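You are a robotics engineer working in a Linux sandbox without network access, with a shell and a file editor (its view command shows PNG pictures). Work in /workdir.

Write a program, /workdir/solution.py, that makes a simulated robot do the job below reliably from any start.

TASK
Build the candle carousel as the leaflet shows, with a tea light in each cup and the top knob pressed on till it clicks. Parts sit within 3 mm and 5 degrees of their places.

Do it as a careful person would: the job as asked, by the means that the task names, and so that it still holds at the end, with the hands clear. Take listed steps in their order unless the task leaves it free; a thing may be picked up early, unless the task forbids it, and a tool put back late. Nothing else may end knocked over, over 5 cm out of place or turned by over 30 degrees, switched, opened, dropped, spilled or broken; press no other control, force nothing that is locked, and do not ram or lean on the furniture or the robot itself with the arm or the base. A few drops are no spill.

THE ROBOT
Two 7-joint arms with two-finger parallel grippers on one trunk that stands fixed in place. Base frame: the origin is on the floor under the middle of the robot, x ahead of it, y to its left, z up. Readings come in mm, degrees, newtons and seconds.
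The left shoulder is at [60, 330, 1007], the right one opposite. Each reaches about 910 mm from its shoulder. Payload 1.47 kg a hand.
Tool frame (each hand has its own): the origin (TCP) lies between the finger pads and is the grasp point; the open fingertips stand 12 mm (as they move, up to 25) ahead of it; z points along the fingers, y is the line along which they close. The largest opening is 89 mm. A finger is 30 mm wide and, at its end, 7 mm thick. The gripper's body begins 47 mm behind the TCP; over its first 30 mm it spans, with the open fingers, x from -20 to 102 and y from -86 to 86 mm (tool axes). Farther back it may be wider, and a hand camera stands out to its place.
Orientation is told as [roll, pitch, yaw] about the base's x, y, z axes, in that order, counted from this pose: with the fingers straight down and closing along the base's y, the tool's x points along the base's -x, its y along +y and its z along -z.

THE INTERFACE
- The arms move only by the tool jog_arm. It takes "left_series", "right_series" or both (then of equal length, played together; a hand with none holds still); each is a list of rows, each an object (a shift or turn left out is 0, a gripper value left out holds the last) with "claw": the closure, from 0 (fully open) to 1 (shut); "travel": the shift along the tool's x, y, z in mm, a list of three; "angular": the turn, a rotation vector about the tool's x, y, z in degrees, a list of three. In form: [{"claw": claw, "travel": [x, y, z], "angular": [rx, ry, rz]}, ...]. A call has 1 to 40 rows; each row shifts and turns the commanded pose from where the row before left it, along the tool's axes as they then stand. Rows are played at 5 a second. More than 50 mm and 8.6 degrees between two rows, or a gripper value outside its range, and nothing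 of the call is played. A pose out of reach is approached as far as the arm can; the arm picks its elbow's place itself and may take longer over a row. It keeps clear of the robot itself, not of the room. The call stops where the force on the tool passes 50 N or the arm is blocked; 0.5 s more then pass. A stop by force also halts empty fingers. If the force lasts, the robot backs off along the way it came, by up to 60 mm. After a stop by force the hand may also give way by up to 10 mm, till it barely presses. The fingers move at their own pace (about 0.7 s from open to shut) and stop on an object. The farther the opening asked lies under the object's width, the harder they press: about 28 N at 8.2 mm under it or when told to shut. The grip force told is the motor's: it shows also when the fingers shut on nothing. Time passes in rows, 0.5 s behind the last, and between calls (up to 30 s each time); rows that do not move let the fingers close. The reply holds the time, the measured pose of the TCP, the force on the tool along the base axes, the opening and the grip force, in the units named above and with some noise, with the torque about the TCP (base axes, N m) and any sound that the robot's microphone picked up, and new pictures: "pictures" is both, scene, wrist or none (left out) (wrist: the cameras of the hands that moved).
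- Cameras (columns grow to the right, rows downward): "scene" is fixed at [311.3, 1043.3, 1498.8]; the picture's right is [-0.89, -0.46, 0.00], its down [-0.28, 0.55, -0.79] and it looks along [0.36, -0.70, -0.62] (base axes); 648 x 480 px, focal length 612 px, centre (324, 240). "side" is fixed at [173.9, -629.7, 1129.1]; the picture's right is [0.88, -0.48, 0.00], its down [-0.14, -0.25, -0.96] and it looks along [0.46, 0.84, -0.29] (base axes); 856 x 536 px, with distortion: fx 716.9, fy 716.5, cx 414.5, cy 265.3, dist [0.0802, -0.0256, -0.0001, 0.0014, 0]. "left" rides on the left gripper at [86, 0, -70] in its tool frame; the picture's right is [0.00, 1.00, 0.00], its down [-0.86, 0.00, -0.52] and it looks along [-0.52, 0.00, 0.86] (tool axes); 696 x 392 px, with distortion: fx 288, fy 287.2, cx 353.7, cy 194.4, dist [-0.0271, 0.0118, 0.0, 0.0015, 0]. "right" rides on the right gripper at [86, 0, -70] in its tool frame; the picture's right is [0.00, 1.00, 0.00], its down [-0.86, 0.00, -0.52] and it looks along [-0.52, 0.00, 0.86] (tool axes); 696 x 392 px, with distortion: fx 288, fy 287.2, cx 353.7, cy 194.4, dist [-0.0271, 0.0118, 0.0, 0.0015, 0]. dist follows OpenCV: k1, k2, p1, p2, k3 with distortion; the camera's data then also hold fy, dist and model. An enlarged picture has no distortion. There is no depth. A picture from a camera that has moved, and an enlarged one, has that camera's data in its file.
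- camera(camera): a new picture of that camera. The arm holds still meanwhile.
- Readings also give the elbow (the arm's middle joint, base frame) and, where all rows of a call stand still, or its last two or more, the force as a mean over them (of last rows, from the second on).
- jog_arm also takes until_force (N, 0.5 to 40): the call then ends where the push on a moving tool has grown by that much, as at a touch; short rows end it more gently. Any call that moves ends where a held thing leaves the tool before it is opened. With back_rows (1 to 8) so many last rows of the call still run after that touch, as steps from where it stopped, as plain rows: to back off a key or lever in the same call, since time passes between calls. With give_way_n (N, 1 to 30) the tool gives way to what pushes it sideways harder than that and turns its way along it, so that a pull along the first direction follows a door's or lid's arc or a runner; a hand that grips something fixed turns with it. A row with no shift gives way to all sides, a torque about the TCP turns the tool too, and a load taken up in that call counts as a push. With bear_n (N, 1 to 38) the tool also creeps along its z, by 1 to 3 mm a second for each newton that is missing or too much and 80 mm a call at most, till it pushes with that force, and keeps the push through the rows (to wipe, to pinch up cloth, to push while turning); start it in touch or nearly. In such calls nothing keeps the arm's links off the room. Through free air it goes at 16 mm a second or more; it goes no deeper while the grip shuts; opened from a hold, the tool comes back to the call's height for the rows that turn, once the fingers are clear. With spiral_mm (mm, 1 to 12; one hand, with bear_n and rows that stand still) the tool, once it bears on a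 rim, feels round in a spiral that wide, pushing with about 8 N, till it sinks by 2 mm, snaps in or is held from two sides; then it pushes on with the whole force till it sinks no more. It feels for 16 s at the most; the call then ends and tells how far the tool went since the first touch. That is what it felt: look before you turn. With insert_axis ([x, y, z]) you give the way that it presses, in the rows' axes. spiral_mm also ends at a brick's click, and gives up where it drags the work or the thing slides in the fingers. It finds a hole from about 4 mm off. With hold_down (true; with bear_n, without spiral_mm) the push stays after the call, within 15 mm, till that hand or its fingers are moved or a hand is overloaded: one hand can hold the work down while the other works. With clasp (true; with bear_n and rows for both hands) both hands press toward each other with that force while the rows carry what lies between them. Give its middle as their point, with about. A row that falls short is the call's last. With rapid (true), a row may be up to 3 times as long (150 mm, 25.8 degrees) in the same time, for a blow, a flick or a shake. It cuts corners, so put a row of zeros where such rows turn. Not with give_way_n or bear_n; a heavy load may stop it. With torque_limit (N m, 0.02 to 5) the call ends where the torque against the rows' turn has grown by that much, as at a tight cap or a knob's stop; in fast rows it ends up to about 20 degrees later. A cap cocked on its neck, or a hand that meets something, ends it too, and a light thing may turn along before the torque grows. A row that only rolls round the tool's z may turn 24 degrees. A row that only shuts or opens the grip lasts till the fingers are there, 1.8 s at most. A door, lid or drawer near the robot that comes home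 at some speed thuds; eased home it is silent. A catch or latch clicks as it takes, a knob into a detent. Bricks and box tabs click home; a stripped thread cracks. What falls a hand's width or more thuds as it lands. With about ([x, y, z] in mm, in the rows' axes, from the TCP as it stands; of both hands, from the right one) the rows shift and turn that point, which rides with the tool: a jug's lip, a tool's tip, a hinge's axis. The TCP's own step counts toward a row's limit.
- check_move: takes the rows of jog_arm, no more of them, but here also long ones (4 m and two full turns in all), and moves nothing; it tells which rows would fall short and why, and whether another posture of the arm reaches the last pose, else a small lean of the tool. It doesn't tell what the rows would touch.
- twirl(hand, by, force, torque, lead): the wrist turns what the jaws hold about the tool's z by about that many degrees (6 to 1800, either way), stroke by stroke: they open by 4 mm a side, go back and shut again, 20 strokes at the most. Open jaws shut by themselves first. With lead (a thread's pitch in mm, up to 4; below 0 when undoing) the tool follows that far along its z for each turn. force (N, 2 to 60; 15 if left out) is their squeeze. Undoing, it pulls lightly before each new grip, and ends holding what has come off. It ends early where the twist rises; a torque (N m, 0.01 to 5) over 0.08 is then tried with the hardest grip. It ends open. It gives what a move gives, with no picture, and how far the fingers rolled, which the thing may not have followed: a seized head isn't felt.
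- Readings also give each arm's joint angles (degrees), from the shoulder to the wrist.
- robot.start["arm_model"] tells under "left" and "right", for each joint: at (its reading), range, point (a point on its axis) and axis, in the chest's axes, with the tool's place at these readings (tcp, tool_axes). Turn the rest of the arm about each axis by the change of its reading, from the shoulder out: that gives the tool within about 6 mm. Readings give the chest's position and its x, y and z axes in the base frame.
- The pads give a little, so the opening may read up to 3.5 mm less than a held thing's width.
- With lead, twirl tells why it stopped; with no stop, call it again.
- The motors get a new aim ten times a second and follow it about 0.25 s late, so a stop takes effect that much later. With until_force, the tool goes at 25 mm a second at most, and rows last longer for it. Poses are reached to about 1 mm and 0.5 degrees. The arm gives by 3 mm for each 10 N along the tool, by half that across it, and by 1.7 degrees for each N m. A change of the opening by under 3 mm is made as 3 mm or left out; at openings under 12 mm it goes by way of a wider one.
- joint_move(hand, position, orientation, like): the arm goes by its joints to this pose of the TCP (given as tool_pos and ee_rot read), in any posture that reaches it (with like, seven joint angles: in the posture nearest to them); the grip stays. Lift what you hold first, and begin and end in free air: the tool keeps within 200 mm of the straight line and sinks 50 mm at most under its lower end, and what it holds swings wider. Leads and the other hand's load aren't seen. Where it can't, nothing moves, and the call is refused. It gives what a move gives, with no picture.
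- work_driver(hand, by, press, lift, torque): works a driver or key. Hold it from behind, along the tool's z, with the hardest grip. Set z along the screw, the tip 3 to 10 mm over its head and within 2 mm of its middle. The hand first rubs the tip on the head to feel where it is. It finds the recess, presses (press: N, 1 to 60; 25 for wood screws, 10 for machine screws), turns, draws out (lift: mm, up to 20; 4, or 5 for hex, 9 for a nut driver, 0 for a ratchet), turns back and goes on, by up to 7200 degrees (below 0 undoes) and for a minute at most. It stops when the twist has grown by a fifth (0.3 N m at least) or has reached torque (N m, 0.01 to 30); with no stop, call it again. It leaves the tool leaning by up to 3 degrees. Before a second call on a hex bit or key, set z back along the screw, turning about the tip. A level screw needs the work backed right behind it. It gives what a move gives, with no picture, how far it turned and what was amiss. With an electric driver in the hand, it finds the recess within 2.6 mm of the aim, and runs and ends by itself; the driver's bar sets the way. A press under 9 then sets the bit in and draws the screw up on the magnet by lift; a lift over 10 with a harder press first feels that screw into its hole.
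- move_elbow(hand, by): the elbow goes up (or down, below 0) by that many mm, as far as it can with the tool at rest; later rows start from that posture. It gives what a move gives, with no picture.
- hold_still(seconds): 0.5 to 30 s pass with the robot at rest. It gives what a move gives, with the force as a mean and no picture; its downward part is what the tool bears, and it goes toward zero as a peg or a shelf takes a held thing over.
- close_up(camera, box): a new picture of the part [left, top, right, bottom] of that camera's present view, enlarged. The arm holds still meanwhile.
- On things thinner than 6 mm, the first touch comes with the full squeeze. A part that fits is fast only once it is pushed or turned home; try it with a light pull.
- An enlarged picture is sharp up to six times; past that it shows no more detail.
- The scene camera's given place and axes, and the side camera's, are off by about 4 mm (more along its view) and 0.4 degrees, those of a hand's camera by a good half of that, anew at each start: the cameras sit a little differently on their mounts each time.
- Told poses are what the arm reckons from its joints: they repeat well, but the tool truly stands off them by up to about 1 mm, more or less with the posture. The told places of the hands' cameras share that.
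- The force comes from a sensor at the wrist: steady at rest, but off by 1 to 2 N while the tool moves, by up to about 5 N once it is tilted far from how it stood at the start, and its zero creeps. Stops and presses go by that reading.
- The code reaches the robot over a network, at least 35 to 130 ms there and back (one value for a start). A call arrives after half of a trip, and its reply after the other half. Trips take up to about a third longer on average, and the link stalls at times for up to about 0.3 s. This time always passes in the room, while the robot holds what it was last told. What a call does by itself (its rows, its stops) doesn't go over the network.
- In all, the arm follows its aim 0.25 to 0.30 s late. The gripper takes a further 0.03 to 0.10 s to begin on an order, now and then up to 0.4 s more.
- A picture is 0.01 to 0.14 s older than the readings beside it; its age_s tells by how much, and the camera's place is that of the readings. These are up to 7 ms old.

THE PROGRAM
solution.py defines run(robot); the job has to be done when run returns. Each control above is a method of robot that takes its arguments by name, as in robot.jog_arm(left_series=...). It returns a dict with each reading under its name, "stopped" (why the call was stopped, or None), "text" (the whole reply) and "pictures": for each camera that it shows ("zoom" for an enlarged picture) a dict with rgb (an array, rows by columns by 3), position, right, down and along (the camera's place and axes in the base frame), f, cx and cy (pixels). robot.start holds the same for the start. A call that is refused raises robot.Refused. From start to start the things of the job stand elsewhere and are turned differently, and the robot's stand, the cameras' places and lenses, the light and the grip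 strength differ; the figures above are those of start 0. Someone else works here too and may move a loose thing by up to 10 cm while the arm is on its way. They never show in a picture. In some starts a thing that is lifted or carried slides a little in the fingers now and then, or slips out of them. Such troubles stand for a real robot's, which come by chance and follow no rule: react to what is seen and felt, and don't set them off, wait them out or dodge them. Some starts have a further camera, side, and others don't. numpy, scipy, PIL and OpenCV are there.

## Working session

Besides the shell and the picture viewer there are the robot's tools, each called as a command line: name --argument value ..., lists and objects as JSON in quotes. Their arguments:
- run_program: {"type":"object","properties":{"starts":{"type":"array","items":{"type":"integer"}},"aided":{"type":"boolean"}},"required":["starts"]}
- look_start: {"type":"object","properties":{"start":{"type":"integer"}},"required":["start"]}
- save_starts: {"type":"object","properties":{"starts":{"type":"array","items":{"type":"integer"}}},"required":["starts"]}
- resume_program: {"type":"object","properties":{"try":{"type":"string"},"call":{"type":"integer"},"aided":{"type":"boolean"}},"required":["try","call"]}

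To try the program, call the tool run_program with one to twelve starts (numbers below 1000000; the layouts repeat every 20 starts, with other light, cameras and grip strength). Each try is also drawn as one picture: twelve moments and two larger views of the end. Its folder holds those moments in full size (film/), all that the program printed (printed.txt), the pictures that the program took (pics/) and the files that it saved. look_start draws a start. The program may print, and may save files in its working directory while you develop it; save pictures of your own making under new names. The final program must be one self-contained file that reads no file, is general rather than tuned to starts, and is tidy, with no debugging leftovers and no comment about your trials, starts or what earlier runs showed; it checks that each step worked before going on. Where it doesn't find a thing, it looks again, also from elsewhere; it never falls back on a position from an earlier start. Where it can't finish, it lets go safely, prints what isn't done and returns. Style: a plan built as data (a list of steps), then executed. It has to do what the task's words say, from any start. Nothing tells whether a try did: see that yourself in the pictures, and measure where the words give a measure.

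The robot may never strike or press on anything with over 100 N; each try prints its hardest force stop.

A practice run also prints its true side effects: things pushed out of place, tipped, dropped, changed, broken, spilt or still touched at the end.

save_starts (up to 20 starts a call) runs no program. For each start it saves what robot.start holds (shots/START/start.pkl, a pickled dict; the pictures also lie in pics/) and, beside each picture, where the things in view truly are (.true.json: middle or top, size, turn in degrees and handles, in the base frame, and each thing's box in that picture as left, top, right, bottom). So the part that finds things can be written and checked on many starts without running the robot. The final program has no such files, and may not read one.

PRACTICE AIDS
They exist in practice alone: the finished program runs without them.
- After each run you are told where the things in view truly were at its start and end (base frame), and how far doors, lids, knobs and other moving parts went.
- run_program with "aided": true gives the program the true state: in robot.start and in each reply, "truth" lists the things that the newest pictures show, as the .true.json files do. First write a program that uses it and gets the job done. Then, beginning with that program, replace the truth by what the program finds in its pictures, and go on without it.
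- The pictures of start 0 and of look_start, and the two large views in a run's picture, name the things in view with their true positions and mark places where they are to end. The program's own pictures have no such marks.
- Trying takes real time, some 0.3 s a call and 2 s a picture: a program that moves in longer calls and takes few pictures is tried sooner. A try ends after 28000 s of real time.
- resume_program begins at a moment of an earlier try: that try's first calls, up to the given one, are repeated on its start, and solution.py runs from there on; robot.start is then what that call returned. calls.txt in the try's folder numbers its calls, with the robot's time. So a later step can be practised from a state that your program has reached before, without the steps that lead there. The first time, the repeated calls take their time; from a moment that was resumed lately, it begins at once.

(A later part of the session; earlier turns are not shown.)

run_program --starts '[27,47,48,49,50,51,52,53,54,55,56,57]'

```text
start 27: the program ran to its end; ended at 932 s after 645 calls; force stops 0; side effects: none; picture: runs/021_start27/film.png
truly, at the start (base frame, mm): carousel post middle [795.0, 95.0, 823.0], turned -90.0 degrees; wooden tree middle [795.0, 17.0, 760.0], turned -90.0 degrees; wooden tree middle [795.0, -47.0, 760.0], turned -90.0 degrees; candle cup middle [705.0, 100.0, 732.0], turned -90.0 degrees; tea light middle [615.0, 100.0, 734.0], turned -90.0 degrees; candle cup middle [705.0, 25.0, 732.0], turned -90.0 degrees; tea light middle [615.0, 25.0, 734.0], turned -90.0 degrees; candle cup middle [705.0, -50.0, 732.0], turned -90.0 degrees; tea light middle [615.0, -50.0, 734.0], turned -90.0 degrees; candle cup middle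 [705.0, -125.0, 732.0], turned -90.0 degrees; tea light middle [615.0, -125.0, 734.0], turned -90.0 degrees; fan hub middle [695.0, 605.0, 745.0], turned -90.0 degrees; fan blade middle [618.0, 395.0, 742.0], turned 0.0 degrees; fan blade middle [618.0, 463.0, 742.0], turned 0.0 degrees; fan blade middle [618.0, 531.0, 742.0], turned 0.0 degrees; fan blade middle [748.0, 395.0, 742.0], turned 0.0 degrees
truly, at the end (base frame, mm): carousel post middle [725.0, 250.0, 827.0], turned -79.0 degrees; wooden tree middle [725.0, 176.0, 766.0], turned -52.0 degrees; wooden tree middle [726.0, 325.0, 766.0], turned -95.0 degrees; candle cup middle [771.0, 205.0, 745.0], turned 31.0 degrees; tea light middle [771.0, 206.0, 748.0], turned 14.0 degrees; candle cup middle [770.0, 295.0, 745.0], turned -64.0 degrees; tea light middle [771.0, 294.0, 748.0], turned 157.0 degrees; candle cup middle [681.0, 205.0, 745.0], turned -63.0 degrees; tea light middle [682.0, 205.0, 748.0], turned -39.0 degrees; candle cup middle [681.0, 295.0, 745.0], turned -36.0 degrees; tea light middle [682.0, 295.0, 748.0], turned -68.0 degrees; fan hub middle [725.0, 250.0, 906.0], turned 153.0 degrees; fan blade middle [665.0, 282.0, 915.0], turned 153.0 degrees; fan blade middle [668.0, 213.0, 915.0], turned -147.0 degrees; fan blade middle [722.0, 319.0, 915.0], turned 93.0 degrees; fan blade middle [786.0, 219.0, 915.0], turned -27.0 degrees
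[409] fit tea light 2: the tea light is no longer where it was
[932] The carousel is built, and its knob has clicked.

start 47: the program ran to its end; ended at 898 s after 603 calls; force stops 0; side effects: none; picture: runs/021_start47/film.png
truly, at the start (base frame, mm): carousel post middle [795.0, 95.0, 823.0], turned -90.0 degrees; wooden tree middle [795.0, 17.0, 760.0], turned -90.0 degrees; wooden tree middle [795.0, -47.0, 760.0], turned -90.0 degrees; candle cup middle [705.0, 100.0, 732.0], turned -90.0 degrees; tea light middle [615.0, 100.0, 734.0], turned -90.0 degrees; candle cup middle [705.0, 25.0, 732.0], turned -90.0 degrees; tea light middle [615.0, 25.0, 734.0], turned -90.0 degrees; candle cup middle [705.0, -50.0, 732.0], turned -90.0 degrees; tea light middle [615.0, -50.0, 734.0], turned -90.0 degrees; candle cup middle [705.0, -125.0, 732.0], turned -90.0 degrees; tea light middle [615.0, -125.0, 734.0], turned -90.0 degrees; fan hub middle [695.0, 605.0, 745.0], turned -90.0 degrees; fan blade middle [618.0, 395.0, 742.0], turned 0.0 degrees; fan blade middle [618.0, 463.0, 742.0], turned 0.0 degrees; fan blade middle [618.0, 531.0, 742.0], turned 0.0 degrees; fan blade middle [748.0, 395.0, 742.0], turned 0.0 degrees
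truly, at the end (base frame, mm): carousel post middle [725.0, 250.0, 827.0], turned -80.0 degrees; wooden tree middle [725.0, 176.0, 766.0], turned -55.0 degrees; wooden tree middle [726.0, 324.0, 766.0], turned -95.0 degrees; candle cup middle [771.0, 205.0, 745.0], turned 27.0 degrees; tea light middle [771.0, 205.0, 748.0], turned 6.0 degrees; candle cup middle [771.0, 295.0, 745.0], turned -56.0 degrees; tea light middle [771.0, 294.0, 748.0], turned -50.0 degrees; candle cup middle [681.0, 205.0, 745.0], turned -63.0 degrees; tea light middle [681.0, 204.0, 748.0], turned -47.0 degrees; candle cup middle [681.0, 295.0, 745.0], turned -38.0 degrees; tea light middle [682.0, 295.0, 748.0], turned -54.0 degrees; fan hub middle [725.0, 250.0, 906.0], turned 151.0 degrees; fan blade middle [666.0, 284.0, 915.0], turned 151.0 degrees; fan blade middle [666.0, 215.0, 915.0], turned -149.0 degrees; fan blade middle [725.0, 318.0, 915.0], turned 91.0 degrees; fan blade middle [785.0, 216.0, 915.0], turned -29.0 degrees
[898] The carousel is built, and its knob has clicked.

start 48: the program ran to its end; ended at 879 s after 613 calls; force stops 0; side effects: none; picture: runs/021_start48/film.png
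truly, at the start (base frame, mm): carousel post middle [795.0, 95.0, 823.0], turned -90.0 degrees; wooden tree middle [795.0, 17.0, 760.0], turned -90.0 degrees; wooden tree middle [795.0, -47.0, 760.0], turned -90.0 degrees; candle cup middle [705.0, 100.0, 732.0], turned -90.0 degrees; tea light middle [615.0, 100.0, 734.0], turned -90.0 degrees; candle cup middle [705.0, 25.0, 732.0], turned -90.0 degrees; tea light middle [615.0, 25.0, 734.0], turned -90.0 degrees; candle cup middle [705.0, -50.0, 732.0], turned -90.0 degrees; tea light middle [615.0, -50.0, 734.0], turned -90.0 degrees; candle cup middle [705.0, -125.0, 732.0], turned -90.0 degrees; tea light middle [615.0, -125.0, 734.0], turned -90.0 degrees; fan hub middle [695.0, 605.0, 745.0], turned -90.0 degrees; fan blade middle [618.0, 395.0, 742.0], turned 0.0 degrees; fan blade middle [618.0, 463.0, 742.0], turned 0.0 degrees; fan blade middle [618.0, 531.0, 742.0], turned 0.0 degrees; fan blade middle [748.0, 395.0, 742.0], turned 0.0 degrees
truly, at the end (base frame, mm): carousel post middle [726.0, 250.0, 827.0], turned -79.0 degrees; wooden tree middle [726.0, 175.0, 766.0], turned -48.0 degrees; wooden tree middle [725.0, 324.0, 766.0], turned -90.0 degrees; candle cup middle [771.0, 205.0, 745.0], turned 31.0 degrees; tea light middle [772.0, 205.0, 748.0], turned 2.0 degrees; candle cup middle [771.0, 295.0, 745.0], turned -48.0 degrees; tea light middle [772.0, 295.0, 748.0], turned -54.0 degrees; candle cup middle [681.0, 205.0, 745.0], turned -58.0 degrees; tea light middle [682.0, 205.0, 748.0], turned -44.0 degrees; candle cup middle [681.0, 295.0, 745.0], turned -38.0 degrees; tea light middle [682.0, 294.0, 748.0], turned -61.0 degrees; fan hub middle [726.0, 249.0, 906.0], turned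 -147.0 degrees; fan blade middle [665.0, 280.0, 915.0], turned 153.0 degrees; fan blade middle [669.0, 212.0, 915.0], turned -147.0 degrees; fan blade middle [722.0, 318.0, 915.0], turned 93.0 degrees; fan blade middle [787.0, 219.0, 915.0], turned -27.0 degrees
[879] The carousel is built, and its knob has clicked.

start 49: the program ran to its end; ended at 871 s after 623 calls; force stops 0; side effects: none; picture: runs/021_start49/film.png
truly, at the start (base frame, mm): carousel post middle [795.0, 95.0, 823.0], turned -90.0 degrees; wooden tree middle [795.0, 17.0, 760.0], turned -90.0 degrees; wooden tree middle [795.0, -47.0, 760.0], turned -90.0 degrees; candle cup middle [705.0, 100.0, 732.0], turned -90.0 degrees; tea light middle [615.0, 100.0, 734.0], turned -90.0 degrees; candle cup middle [705.0, 25.0, 732.0], turned -90.0 degrees; tea light middle [615.0, 25.0, 734.0], turned -90.0 degrees; candle cup middle [705.0, -50.0, 732.0], turned -90.0 degrees; tea light middle [615.0, -50.0, 734.0], turned -90.0 degrees; candle cup middle [705.0, -125.0, 732.0], turned -90.0 degrees; tea light middle [615.0, -125.0, 734.0], turned -90.0 degrees; fan hub middle [695.0, 605.0, 745.0], turned -90.0 degrees; fan blade middle [618.0, 395.0, 742.0], turned 0.0 degrees; fan blade middle [618.0, 463.0, 742.0], turned 0.0 degrees; fan blade middle [618.0, 531.0, 742.0], turned 0.0 degrees; fan blade middle [748.0, 395.0, 742.0], turned 0.0 degrees
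truly, at the end (base frame, mm): carousel post middle [726.0, 249.0, 827.0], turned -80.0 degrees; wooden tree middle [725.0, 175.0, 766.0], turned -52.0 degrees; wooden tree middle [726.0, 324.0, 766.0], turned -95.0 degrees; candle cup middle [771.0, 204.0, 745.0], turned 31.0 degrees; tea light middle [771.0, 205.0, 748.0], turned 3.0 degrees; candle cup middle [772.0, 294.0, 745.0], turned -56.0 degrees; tea light middle [772.0, 294.0, 748.0], turned -52.0 degrees; candle cup middle [681.0, 204.0, 745.0], turned -63.0 degrees; tea light middle [681.0, 204.0, 748.0], turned -47.0 degrees; candle cup middle [681.0, 296.0, 745.0], turned -42.0 degrees; tea light middle [681.0, 296.0, 748.0], turned 13.0 degrees; fan hub middle [726.0, 249.0, 906.0], turned -147.0 degrees; fan blade middle [665.0, 281.0, 915.0], turned 153.0 degrees; fan blade middle [668.0, 212.0, 915.0], turned -147.0 degrees; fan blade middle [723.0, 317.0, 915.0], turned 93.0 degrees; fan blade middle [786.0, 217.0, 915.0], turned -27.0 degrees
[871] The carousel is built, and its knob has clicked.

start 50: the program ran to its end; ended at 899 s after 647 calls; force stops 0; side effects: none; picture: runs/021_start50/film.png
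truly, at the start (base frame, mm): carousel post middle [795.0, 95.0, 823.0], turned -90.0 degrees; wooden tree middle [795.0, 17.0, 760.0], turned -90.0 degrees; wooden tree middle [795.0, -47.0, 760.0], turned -90.0 degrees; candle cup middle [705.0, 100.0, 732.0], turned -90.0 degrees; tea light middle [615.0, 100.0, 734.0], turned -90.0 degrees; candle cup middle [705.0, 25.0, 732.0], turned -90.0 degrees; tea light middle [615.0, 25.0, 734.0], turned -90.0 degrees; candle cup middle [705.0, -50.0, 732.0], turned -90.0 degrees; tea light middle [615.0, -50.0, 734.0], turned -90.0 degrees; candle cup middle [705.0, -125.0, 732.0], turned -90.0 degrees; tea light middle [615.0, -125.0, 734.0], turned -90.0 degrees; fan hub middle [695.0, 605.0, 745.0], turned -90.0 degrees; fan blade middle [618.0, 395.0, 742.0], turned 0.0 degrees; fan blade middle [618.0, 463.0, 742.0], turned 0.0 degrees; fan blade middle [618.0, 531.0, 742.0], turned 0.0 degrees; fan blade middle [748.0, 395.0, 742.0], turned 0.0 degrees
truly, at the end (base frame, mm): carousel post middle [726.0, 250.0, 827.0], turned -79.0 degrees; wooden tree middle [726.0, 176.0, 766.0], turned -52.0 degrees; wooden tree middle [726.0, 325.0, 766.0], turned -95.0 degrees; candle cup middle [771.0, 206.0, 745.0], turned -63.0 degrees; tea light middle [772.0, 206.0, 748.0], turned -5.0 degrees; candle cup middle [771.0, 295.0, 745.0], turned -60.0 degrees; tea light middle [772.0, 295.0, 748.0], turned -58.0 degrees; candle cup middle [681.0, 205.0, 745.0], turned -63.0 degrees; tea light middle [681.0, 205.0, 748.0], turned -43.0 degrees; candle cup middle [680.0, 295.0, 745.0], turned -38.0 degrees; tea light middle [681.0, 295.0, 748.0], turned -59.0 degrees; fan hub middle [726.0, 250.0, 906.0], turned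 -147.0 degrees; fan blade middle [665.0, 281.0, 915.0], turned 153.0 degrees; fan blade middle [668.0, 213.0, 915.0], turned -147.0 degrees; fan blade middle [723.0, 318.0, 915.0], turned 92.0 degrees; fan blade middle [786.0, 218.0, 915.0], turned -27.0 degrees
[182] fit cup 1: the cup is not between the fingers
[899] The carousel is built, and its knob has clicked.

start 51: the program ran to its end; ended at 853 s after 622 calls; force stops 0; side effects: none; picture: runs/021_start51/film.png
truly, at the start (base frame, mm): carousel post middle [795.0, 95.0, 823.0], turned -90.0 degrees; wooden tree middle [795.0, 17.0, 760.0], turned -90.0 degrees; wooden tree middle [795.0, -47.0, 760.0], turned -90.0 degrees; candle cup middle [705.0, 100.0, 732.0], turned -90.0 degrees; tea light middle [615.0, 100.0, 734.0], turned -90.0 degrees; candle cup middle [705.0, 25.0, 732.0], turned -90.0 degrees; tea light middle [615.0, 25.0, 734.0], turned -90.0 degrees; candle cup middle [705.0, -50.0, 732.0], turned -90.0 degrees; tea light middle [615.0, -50.0, 734.0], turned -90.0 degrees; candle cup middle [705.0, -125.0, 732.0], turned -90.0 degrees; tea light middle [615.0, -125.0, 734.0], turned -90.0 degrees; fan hub middle [695.0, 605.0, 745.0], turned -90.0 degrees; fan blade middle [618.0, 395.0, 742.0], turned 0.0 degrees; fan blade middle [618.0, 463.0, 742.0], turned 0.0 degrees; fan blade middle [618.0, 531.0, 742.0], turned 0.0 degrees; fan blade middle [748.0, 395.0, 742.0], turned 0.0 degrees
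truly, at the end (base frame, mm): carousel post middle [726.0, 250.0, 827.0], turned -80.0 degrees; wooden tree middle [726.0, 176.0, 766.0], turned -43.0 degrees; wooden tree middle [726.0, 324.0, 766.0], turned -95.0 degrees; candle cup middle [771.0, 205.0, 745.0], turned 26.0 degrees; tea light middle [772.0, 204.0, 748.0], turned 3.0 degrees; candle cup middle [771.0, 295.0, 745.0], turned -56.0 degrees; tea light middle [771.0, 294.0, 748.0], turned -50.0 degrees; candle cup middle [681.0, 205.0, 745.0], turned -48.0 degrees; tea light middle [681.0, 205.0, 748.0], turned -47.0 degrees; candle cup middle [681.0, 295.0, 745.0], turned -38.0 degrees; tea light middle [682.0, 295.0, 748.0], turned -55.0 degrees; fan hub middle [726.0, 249.0, 906.0], turned -147.0 degrees; fan blade middle [664.0, 280.0, 915.0], turned 153.0 degrees; fan blade middle [668.0, 212.0, 915.0], turned -147.0 degrees; fan blade middle [722.0, 318.0, 915.0], turned 93.0 degrees; fan blade middle [786.0, 218.0, 915.0], turned -27.0 degrees
[463] fit tea light 3: stopped in row 1 (left hand): the held thing left the tool; the commanded pose is now the measured one
[852] The carousel is built, and its knob has clicked.

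start 52: the program ran to its end; ended at 878 s after 601 calls; force stops 0; side effects: none; picture: runs/021_start52/film.png
truly, at the start (base frame, mm): carousel post middle [795.0, 95.0, 823.0], turned -90.0 degrees; wooden tree middle [795.0, 17.0, 760.0], turned -90.0 degrees; wooden tree middle [795.0, -47.0, 760.0], turned -90.0 degrees; candle cup middle [705.0, 100.0, 732.0], turned -90.0 degrees; tea light middle [615.0, 100.0, 734.0], turned -90.0 degrees; candle cup middle [705.0, 25.0, 732.0], turned -90.0 degrees; tea light middle [615.0, 25.0, 734.0], turned -90.0 degrees; candle cup middle [705.0, -50.0, 732.0], turned -90.0 degrees; tea light middle [615.0, -50.0, 734.0], turned -90.0 degrees; candle cup middle [705.0, -125.0, 732.0], turned -90.0 degrees; tea light middle [615.0, -125.0, 734.0], turned -90.0 degrees; fan hub middle [695.0, 605.0, 745.0], turned -90.0 degrees; fan blade middle [618.0, 395.0, 742.0], turned 0.0 degrees; fan blade middle [618.0, 463.0, 742.0], turned 0.0 degrees; fan blade middle [618.0, 531.0, 742.0], turned 0.0 degrees; fan blade middle [748.0, 395.0, 742.0], turned 0.0 degrees
truly, at the end (base frame, mm): carousel post middle [725.0, 250.0, 827.0], turned -79.0 degrees; wooden tree middle [725.0, 176.0, 766.0], turned -52.0 degrees; wooden tree middle [725.0, 324.0, 766.0], turned -95.0 degrees; candle cup middle [771.0, 205.0, 745.0], turned 31.0 degrees; tea light middle [771.0, 205.0, 748.0], turned 3.0 degrees; candle cup middle [771.0, 295.0, 745.0], turned -56.0 degrees; tea light middle [771.0, 295.0, 748.0], turned -54.0 degrees; candle cup middle [680.0, 204.0, 745.0], turned -55.0 degrees; tea light middle [681.0, 205.0, 748.0], turned -51.0 degrees; candle cup middle [681.0, 295.0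, 745.0], turned -38.0 degrees; tea light middle [681.0, 294.0, 748.0], turned -60.0 degrees; fan hub middle [725.0, 250.0, 906.0], turned -147.0 degrees; fan blade middle [665.0, 281.0, 915.0], turned 153.0 degrees; fan blade middle [668.0, 213.0, 915.0], turned -147.0 degrees; fan blade middle [722.0, 318.0, 915.0], turned 92.0 degrees; fan blade middle [786.0, 218.0, 915.0], turned -27.0 degrees
[878] The carousel is built, and its knob has clicked.

start 53: the program ran to its end; ended at 856 s after 600 calls; force stops 0; side effects: none; picture: runs/021_start53/film.png
truly, at the start (base frame, mm): carousel post middle [795.0, 95.0, 823.0], turned -90.0 degrees; wooden tree middle [795.0, 17.0, 760.0], turned -90.0 degrees; wooden tree middle [795.0, -47.0, 760.0], turned -90.0 degrees; candle cup middle [705.0, 100.0, 732.0], turned -90.0 degrees; tea light middle [615.0, 100.0, 734.0], turned -90.0 degrees; candle cup middle [705.0, 25.0, 732.0], turned -90.0 degrees; tea light middle [615.0, 25.0, 734.0], turned -90.0 degrees; candle cup middle [705.0, -50.0, 732.0], turned -90.0 degrees; tea light middle [615.0, -50.0, 734.0], turned -90.0 degrees; candle cup middle [705.0, -125.0, 732.0], turned -90.0 degrees; tea light middle [615.0, -125.0, 734.0], turned -90.0 degrees; fan hub middle [695.0, 605.0, 745.0], turned -90.0 degrees; fan blade middle [618.0, 395.0, 742.0], turned 0.0 degrees; fan blade middle [618.0, 463.0, 742.0], turned 0.0 degrees; fan blade middle [618.0, 531.0, 742.0], turned 0.0 degrees; fan blade middle [748.0, 395.0, 742.0], turned 0.0 degrees
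truly, at the end (base frame, mm): carousel post middle [725.0, 250.0, 827.0], turned -79.0 degrees; wooden tree middle [725.0, 176.0, 766.0], turned -52.0 degrees; wooden tree middle [725.0, 324.0, 766.0], turned -95.0 degrees; candle cup middle [771.0, 204.0, 745.0], turned 31.0 degrees; tea light middle [771.0, 204.0, 748.0], turned 2.0 degrees; candle cup middle [771.0, 294.0, 745.0], turned -55.0 degrees; tea light middle [771.0, 295.0, 748.0], turned -54.0 degrees; candle cup middle [680.0, 205.0, 745.0], turned -63.0 degrees; tea light middle [681.0, 205.0, 748.0], turned -40.0 degrees; candle cup middle [681.0, 295.0, 745.0], turned -32.0 degrees; tea light middle [681.0, 295.0, 748.0], turned -60.0 degrees; fan hub middle [725.0, 249.0, 906.0], turned -148.0 degrees; fan blade middle [665.0, 282.0, 915.0], turned 152.0 degrees; fan blade middle [667.0, 213.0, 915.0], turned -148.0 degrees; fan blade middle [723.0, 318.0, 915.0], turned 92.0 degrees; fan blade middle [786.0, 217.0, 915.0], turned -28.0 degrees
[856] The carousel is built, and its knob has clicked.

start 54: the program ran to its end; ended at 889 s after 603 calls; force stops 0; side effects: none; picture: runs/021_start54/film.png
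truly, at the start (base frame, mm): carousel post middle [795.0, 95.0, 823.0], turned -90.0 degrees; wooden tree middle [795.0, 17.0, 760.0], turned -90.0 degrees; wooden tree middle [795.0, -47.0, 760.0], turned -90.0 degrees; candle cup middle [705.0, 100.0, 732.0], turned -90.0 degrees; tea light middle [615.0, 100.0, 734.0], turned -90.0 degrees; candle cup middle [705.0, 25.0, 732.0], turned -90.0 degrees; tea light middle [615.0, 25.0, 734.0], turned -90.0 degrees; candle cup middle [705.0, -50.0, 732.0], turned -90.0 degrees; tea light middle [615.0, -50.0, 734.0], turned -90.0 degrees; candle cup middle [705.0, -125.0, 732.0], turned -90.0 degrees; tea light middle [615.0, -125.0, 734.0], turned -90.0 degrees; fan hub middle [695.0, 605.0, 745.0], turned -90.0 degrees; fan blade middle [618.0, 395.0, 742.0], turned 0.0 degrees; fan blade middle [618.0, 463.0, 742.0], turned 0.0 degrees; fan blade middle [618.0, 531.0, 742.0], turned 0.0 degrees; fan blade middle [748.0, 395.0, 742.0], turned 0.0 degrees
truly, at the end (base frame, mm): carousel post middle [726.0, 250.0, 827.0], turned -80.0 degrees; wooden tree middle [725.0, 175.0, 766.0], turned -52.0 degrees; wooden tree middle [726.0, 324.0, 766.0], turned -95.0 degrees; candle cup middle [771.0, 205.0, 745.0], turned 35.0 degrees; tea light middle [771.0, 205.0, 748.0], turned 2.0 degrees; candle cup middle [771.0, 295.0, 745.0], turned -57.0 degrees; tea light middle [771.0, 294.0, 748.0], turned -57.0 degrees; candle cup middle [681.0, 205.0, 745.0], turned -63.0 degrees; tea light middle [681.0, 205.0, 748.0], turned -43.0 degrees; candle cup middle [681.0, 295.0, 745.0], turned -38.0 degrees; tea light middle [682.0, 295.0, 748.0], turned -60.0 degrees; fan hub middle [726.0, 250.0, 906.0], turned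 -149.0 degrees; fan blade middle [666.0, 283.0, 915.0], turned 151.0 degrees; fan blade middle [667.0, 214.0, 915.0], turned -149.0 degrees; fan blade middle [724.0, 318.0, 915.0], turned 91.0 degrees; fan blade middle [786.0, 217.0, 915.0], turned -29.0 degrees
[889] The carousel is built, and its knob has clicked.

start 55: the program ran to its end; ended at 975 s after 751 calls; force stops 0; side effects: none; picture: runs/021_start55/film.png
truly, at the start (base frame, mm): carousel post middle [795.0, 95.0, 823.0], turned -90.0 degrees; wooden tree middle [795.0, 17.0, 760.0], turned -90.0 degrees; wooden tree middle [795.0, -47.0, 760.0], turned -90.0 degrees; candle cup middle [705.0, 100.0, 732.0], turned -90.0 degrees; tea light middle [615.0, 100.0, 734.0], turned -90.0 degrees; candle cup middle [705.0, 25.0, 732.0], turned -90.0 degrees; tea light middle [615.0, 25.0, 734.0], turned -90.0 degrees; candle cup middle [705.0, -50.0, 732.0], turned -90.0 degrees; tea light middle [615.0, -50.0, 734.0], turned -90.0 degrees; candle cup middle [705.0, -125.0, 732.0], turned -90.0 degrees; tea light middle [615.0, -125.0, 734.0], turned -90.0 degrees; fan hub middle [695.0, 605.0, 745.0], turned -90.0 degrees; fan blade middle [618.0, 395.0, 742.0], turned 0.0 degrees; fan blade middle [618.0, 463.0, 742.0], turned 0.0 degrees; fan blade middle [618.0, 531.0, 742.0], turned 0.0 degrees; fan blade middle [748.0, 395.0, 742.0], turned 0.0 degrees
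truly, at the end (base frame, mm): carousel post middle [725.0, 250.0, 827.0], turned -79.0 degrees; wooden tree middle [725.0, 176.0, 766.0], turned -51.0 degrees; wooden tree middle [726.0, 325.0, 766.0], turned -96.0 degrees; candle cup middle [771.0, 205.0, 745.0], turned 31.0 degrees; tea light middle [772.0, 205.0, 748.0], turned 2.0 degrees; candle cup middle [771.0, 296.0, 745.0], turned -56.0 degrees; tea light middle [771.0, 296.0, 748.0], turned -54.0 degrees; candle cup middle [681.0, 205.0, 745.0], turned -63.0 degrees; tea light middle [681.0, 205.0, 748.0], turned -39.0 degrees; candle cup middle [681.0, 295.0, 745.0], turned -38.0 degrees; tea light middle [681.0, 295.0, 748.0], turned -60.0 degrees; fan hub middle [725.0, 250.0, 906.0], turned -149.0 degrees; fan blade middle [666.0, 283.0, 915.0], turned 151.0 degrees; fan blade middle [667.0, 214.0, 915.0], turned -149.0 degrees; fan blade middle [724.0, 318.0, 915.0], turned 91.0 degrees; fan blade middle [786.0, 217.0, 915.0], turned -29.0 degrees
[797] fit knob 1: the knob is no longer where it was
[832] fit knob 1: the knob is not between the fingers
[866] fit knob 1: the knob is not between the fingers
[899] fit knob 1: the knob is not between the fingers
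[936] fit knob 1: the knob is not between the fingers
[972] fit knob 1: the knob is not between the fingers
[972] Not done: fit knob 1, press knob 1, inspect, withdraw

start 56: the program ran to its end; ended at 862 s after 623 calls; force stops 0; side effects: none; picture: runs/021_start56/film.png
truly, at the start (base frame, mm): carousel post middle [795.0, 95.0, 823.0], turned -90.0 degrees; wooden tree middle [795.0, 17.0, 760.0], turned -90.0 degrees; wooden tree middle [795.0, -47.0, 760.0], turned -90.0 degrees; candle cup middle [705.0, 100.0, 732.0], turned -90.0 degrees; tea light middle [615.0, 100.0, 734.0], turned -90.0 degrees; candle cup middle [705.0, 25.0, 732.0], turned -90.0 degrees; tea light middle [615.0, 25.0, 734.0], turned -90.0 degrees; candle cup middle [705.0, -50.0, 732.0], turned -90.0 degrees; tea light middle [615.0, -50.0, 734.0], turned -90.0 degrees; candle cup middle [705.0, -125.0, 732.0], turned -90.0 degrees; tea light middle [615.0, -125.0, 734.0], turned -90.0 degrees; fan hub middle [695.0, 605.0, 745.0], turned -90.0 degrees; fan blade middle [618.0, 395.0, 742.0], turned 0.0 degrees; fan blade middle [618.0, 463.0, 742.0], turned 0.0 degrees; fan blade middle [618.0, 531.0, 742.0], turned 0.0 degrees; fan blade middle [748.0, 395.0, 742.0], turned 0.0 degrees
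truly, at the end (base frame, mm): carousel post middle [726.0, 250.0, 827.0], turned -79.0 degrees; wooden tree middle [725.0, 176.0, 766.0], turned -57.0 degrees; wooden tree middle [726.0, 324.0, 766.0], turned -96.0 degrees; candle cup middle [771.0, 205.0, 745.0], turned 29.0 degrees; tea light middle [771.0, 205.0, 748.0], turned 2.0 degrees; candle cup middle [771.0, 295.0, 745.0], turned -56.0 degrees; tea light middle [772.0, 295.0, 748.0], turned -51.0 degrees; candle cup middle [680.0, 206.0, 745.0], turned -63.0 degrees; tea light middle [681.0, 206.0, 748.0], turned -44.0 degrees; candle cup middle [680.0, 297.0, 745.0], turned -41.0 degrees; tea light middle [680.0, 297.0, 748.0], turned -58.0 degrees; fan hub middle [726.0, 250.0, 906.0], turned -147.0 degrees; fan blade middle [665.0, 281.0, 915.0], turned 153.0 degrees; fan blade middle [668.0, 212.0, 915.0], turned -147.0 degrees; fan blade middle [722.0, 318.0, 915.0], turned 93.0 degrees; fan blade middle [787.0, 219.0, 915.0], turned -27.0 degrees
[506] fit tea light 4: stopped in row 2 (left hand): the held thing left the tool; the commanded pose is now the measured one
[862] The carousel is built, and its knob has clicked.

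start 57: the program ran to its end; ended at 905 s after 637 calls; force stops 0; side effects: none; picture: runs/021_start57/film.png
truly, at the start (base frame, mm): carousel post middle [795.0, 95.0, 823.0], turned -90.0 degrees; wooden tree middle [795.0, 17.0, 760.0], turned -90.0 degrees; wooden tree middle [795.0, -47.0, 760.0], turned -90.0 degrees; candle cup middle [705.0, 100.0, 732.0], turned -90.0 degrees; tea light middle [615.0, 100.0, 734.0], turned -90.0 degrees; candle cup middle [705.0, 25.0, 732.0], turned -90.0 degrees; tea light middle [615.0, 25.0, 734.0], turned -90.0 degrees; candle cup middle [705.0, -50.0, 732.0], turned -90.0 degrees; tea light middle [615.0, -50.0, 734.0], turned -90.0 degrees; candle cup middle [705.0, -125.0, 732.0], turned -90.0 degrees; tea light middle [615.0, -125.0, 734.0], turned -90.0 degrees; fan hub middle [695.0, 605.0, 745.0], turned -90.0 degrees; fan blade middle [618.0, 395.0, 742.0], turned 0.0 degrees; fan blade middle [618.0, 463.0, 742.0], turned 0.0 degrees; fan blade middle [618.0, 531.0, 742.0], turned 0.0 degrees; fan blade middle [748.0, 395.0, 742.0], turned 0.0 degrees
truly, at the end (base frame, mm): carousel post middle [726.0, 250.0, 827.0], turned -79.0 degrees; wooden tree middle [726.0, 175.0, 766.0], turned -52.0 degrees; wooden tree middle [726.0, 324.0, 766.0], turned -95.0 degrees; candle cup middle [771.0, 205.0, 745.0], turned 28.0 degrees; tea light middle [771.0, 205.0, 748.0], turned 11.0 degrees; candle cup middle [771.0, 294.0, 745.0], turned -56.0 degrees; tea light middle [772.0, 294.0, 748.0], turned -53.0 degrees; candle cup middle [681.0, 204.0, 745.0], turned -63.0 degrees; tea light middle [682.0, 204.0, 748.0], turned -48.0 degrees; candle cup middle [681.0, 295.0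, 745.0], turned -38.0 degrees; tea light middle [681.0, 294.0, 748.0], turned -59.0 degrees; fan hub middle [726.0, 249.0, 906.0], turned -147.0 degrees; fan blade middle [665.0, 281.0, 915.0], turned 153.0 degrees; fan blade middle [668.0, 212.0, 915.0], turned -147.0 degrees; fan blade middle [722.0, 318.0, 915.0], turned 93.0 degrees; fan blade middle [787.0, 218.0, 915.0], turned -27.0 degrees
[367] fit tea light 1: the tea light is not between the fingers
[905] The carousel is built, and its knob has clicked.
```

```bash
cd /workdir/runs; grep -n "knob\|PRINT" 021_start55/out.txt | sed -n '/PICK knob/,$p' | cut -c1-150 | head -24; grep -A5 "PICK knob" 021_start55/out.txt | grep "lower\|grip\|route" | cut -c1-140 | head -6
```

```text
309:[ 783.1 #545] PICK knob [586.9 250.2 726.9] (0,)
311:[ 797.3 #551]     see#159 pick knob q=0.12 at [586.9 250.2 726.9] lean 0.0 d [0. 0. 0. 0. 0. 0.]
312:[ 797.3 #551] PRINT fit knob 1: the knob is no longer where it was
333:[ 805.4 #576]     see#180 search knob q=0.66 at [590.5 311.6 726.3] lean 0.0 d [ 0.4  0.3  0.3 -0.   0.   0. ]
334:[ 805.4 #577]     see#181 search knob q=0.25 at [508.  371.3 726. ] lean 0.0 d [0. 0. 0. 0. 0. 0.]
335:[ 805.4 #578]     see#182 search knob q=None at [842.  291.3 726. ] lean 0.0 d [0. 0. 0. 0. 0. 0.]
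336:[ 805.4 #578] PICK knob [590.5 311.6 726.3] (12,)
338:[ 822.7 #583]     see#183 pick knob q=0.69 at [590.5 311.4 726.7] lean 0.1 d [ 0.2 -0.   0.5 -0.  -0.   0. ]
340:[ 826.4 #587]     see#184 pick knob q=0.68 at [590.8 311.5 726.8] lean 0.0 d [ 0.1  0.3  0.   0.   0.1 -0. ]
341:[ 832.4 #591] PRINT fit knob 1: the knob is not between the fingers
362:[ 839.7 #616]     see#205 search knob q=0.72 at [595.1 308.3 726.3] lean 0.1 d [-0.7  0.2  0.   0.  -0.   0. ]
363:[ 839.7 #617]     see#206 search knob q=None at [725.8 250.1 744.4] lean 0.0 d [0. 0. 0. 0. 0. 0.]
364:[ 839.7 #617] PICK knob [595.1 308.3 726.3] (16,)
366:[ 855.8 #622]     see#207 pick knob q=0.72 at [595.  308.4 726.5] lean 0.1 d [-0.1  0.2  0.2 -0.  -0.1 -0. ]
368:[ 859.6 #626]     see#208 pick knob q=0.64 at [595.2 308.4 726.6] lean 0.2 d [ 0.2 -0.2  0.1 -0.1 -0.1 -0. ]
370:[ 865.8 #630] PRINT fit knob 1: the knob is not between the fingers
391:[ 872.6 #655]     see#229 search knob q=0.87 at [599.4 307.5 726.7] lean 0.0 d [ 0.5 -0.2  0.2  0.  -0.   0. ]
392:[ 872.6 #656]     see#230 search knob q=0.38 at [505.8 474.9 726.7] lean 0.0 d [ 0.9  1.3  0.2 -0.   0.   0. ]
393:[ 872.6 #656] PICK knob [599.4 307.5 726.7] (20,)
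395:[ 889.5 #661]     see#231 pick knob q=0.75 at [599.3 307.9 727. ] lean 0.2 d [ 0.3  0.4  0.3 -0.  -0.1  0. ]
397:[ 893.3 #665]     see#232 pick knob q=0.69 at [599.1 307.8 726.7] lean 0.2 d [-0.2  0.  -0.3 -0.  -0.1 -0. ]
398:[ 899.3 #669] PRINT fit knob 1: the knob is not between the fingers
419:[ 906.2 #694]     see#253 search knob q=0.89 at [603.2 309.7 726.6] lean 0.0 d [-0.5 -3.3  0.2  0.  -0.   0. ]
420:[ 906.2 #695]     see#254 search knob q=0.06 at [551.8  49.  726.4] lean 0.0 d [0. 0. 0. 0. 0. 0.]
[ 783.1 #545]     route to [586.9 250.2 807.3  71.4   0.    0. ] [14.  14.   7.1] 1.0s
[ 797.3 #551]     route to [ 589.8  129.9 1027.     0.    31.     0. ] [ 7. 14.] 0.2s
[ 805.4 #578]     route to [588.7 315.6 808.8 -66.   12.    0. ] [14.  11.9] 0.3s
[ 825.4 #585]     lower 8 N met False z 763.7 gap -0.5 side [-0.4 -0.1] F [-0.6 -0.5 -0.4] w 34.8
[ 839.7 #617]     route to [590.8 304.4 809.3  41.7  16.    0. ] [14.  12.2] 0.2s
[ 858.6 #624]     lower 8 N met False z 764.6 gap 0.2 side [ 0.4 -0.2] F [-0.6 -0.2 -0.5] w 34.4
```

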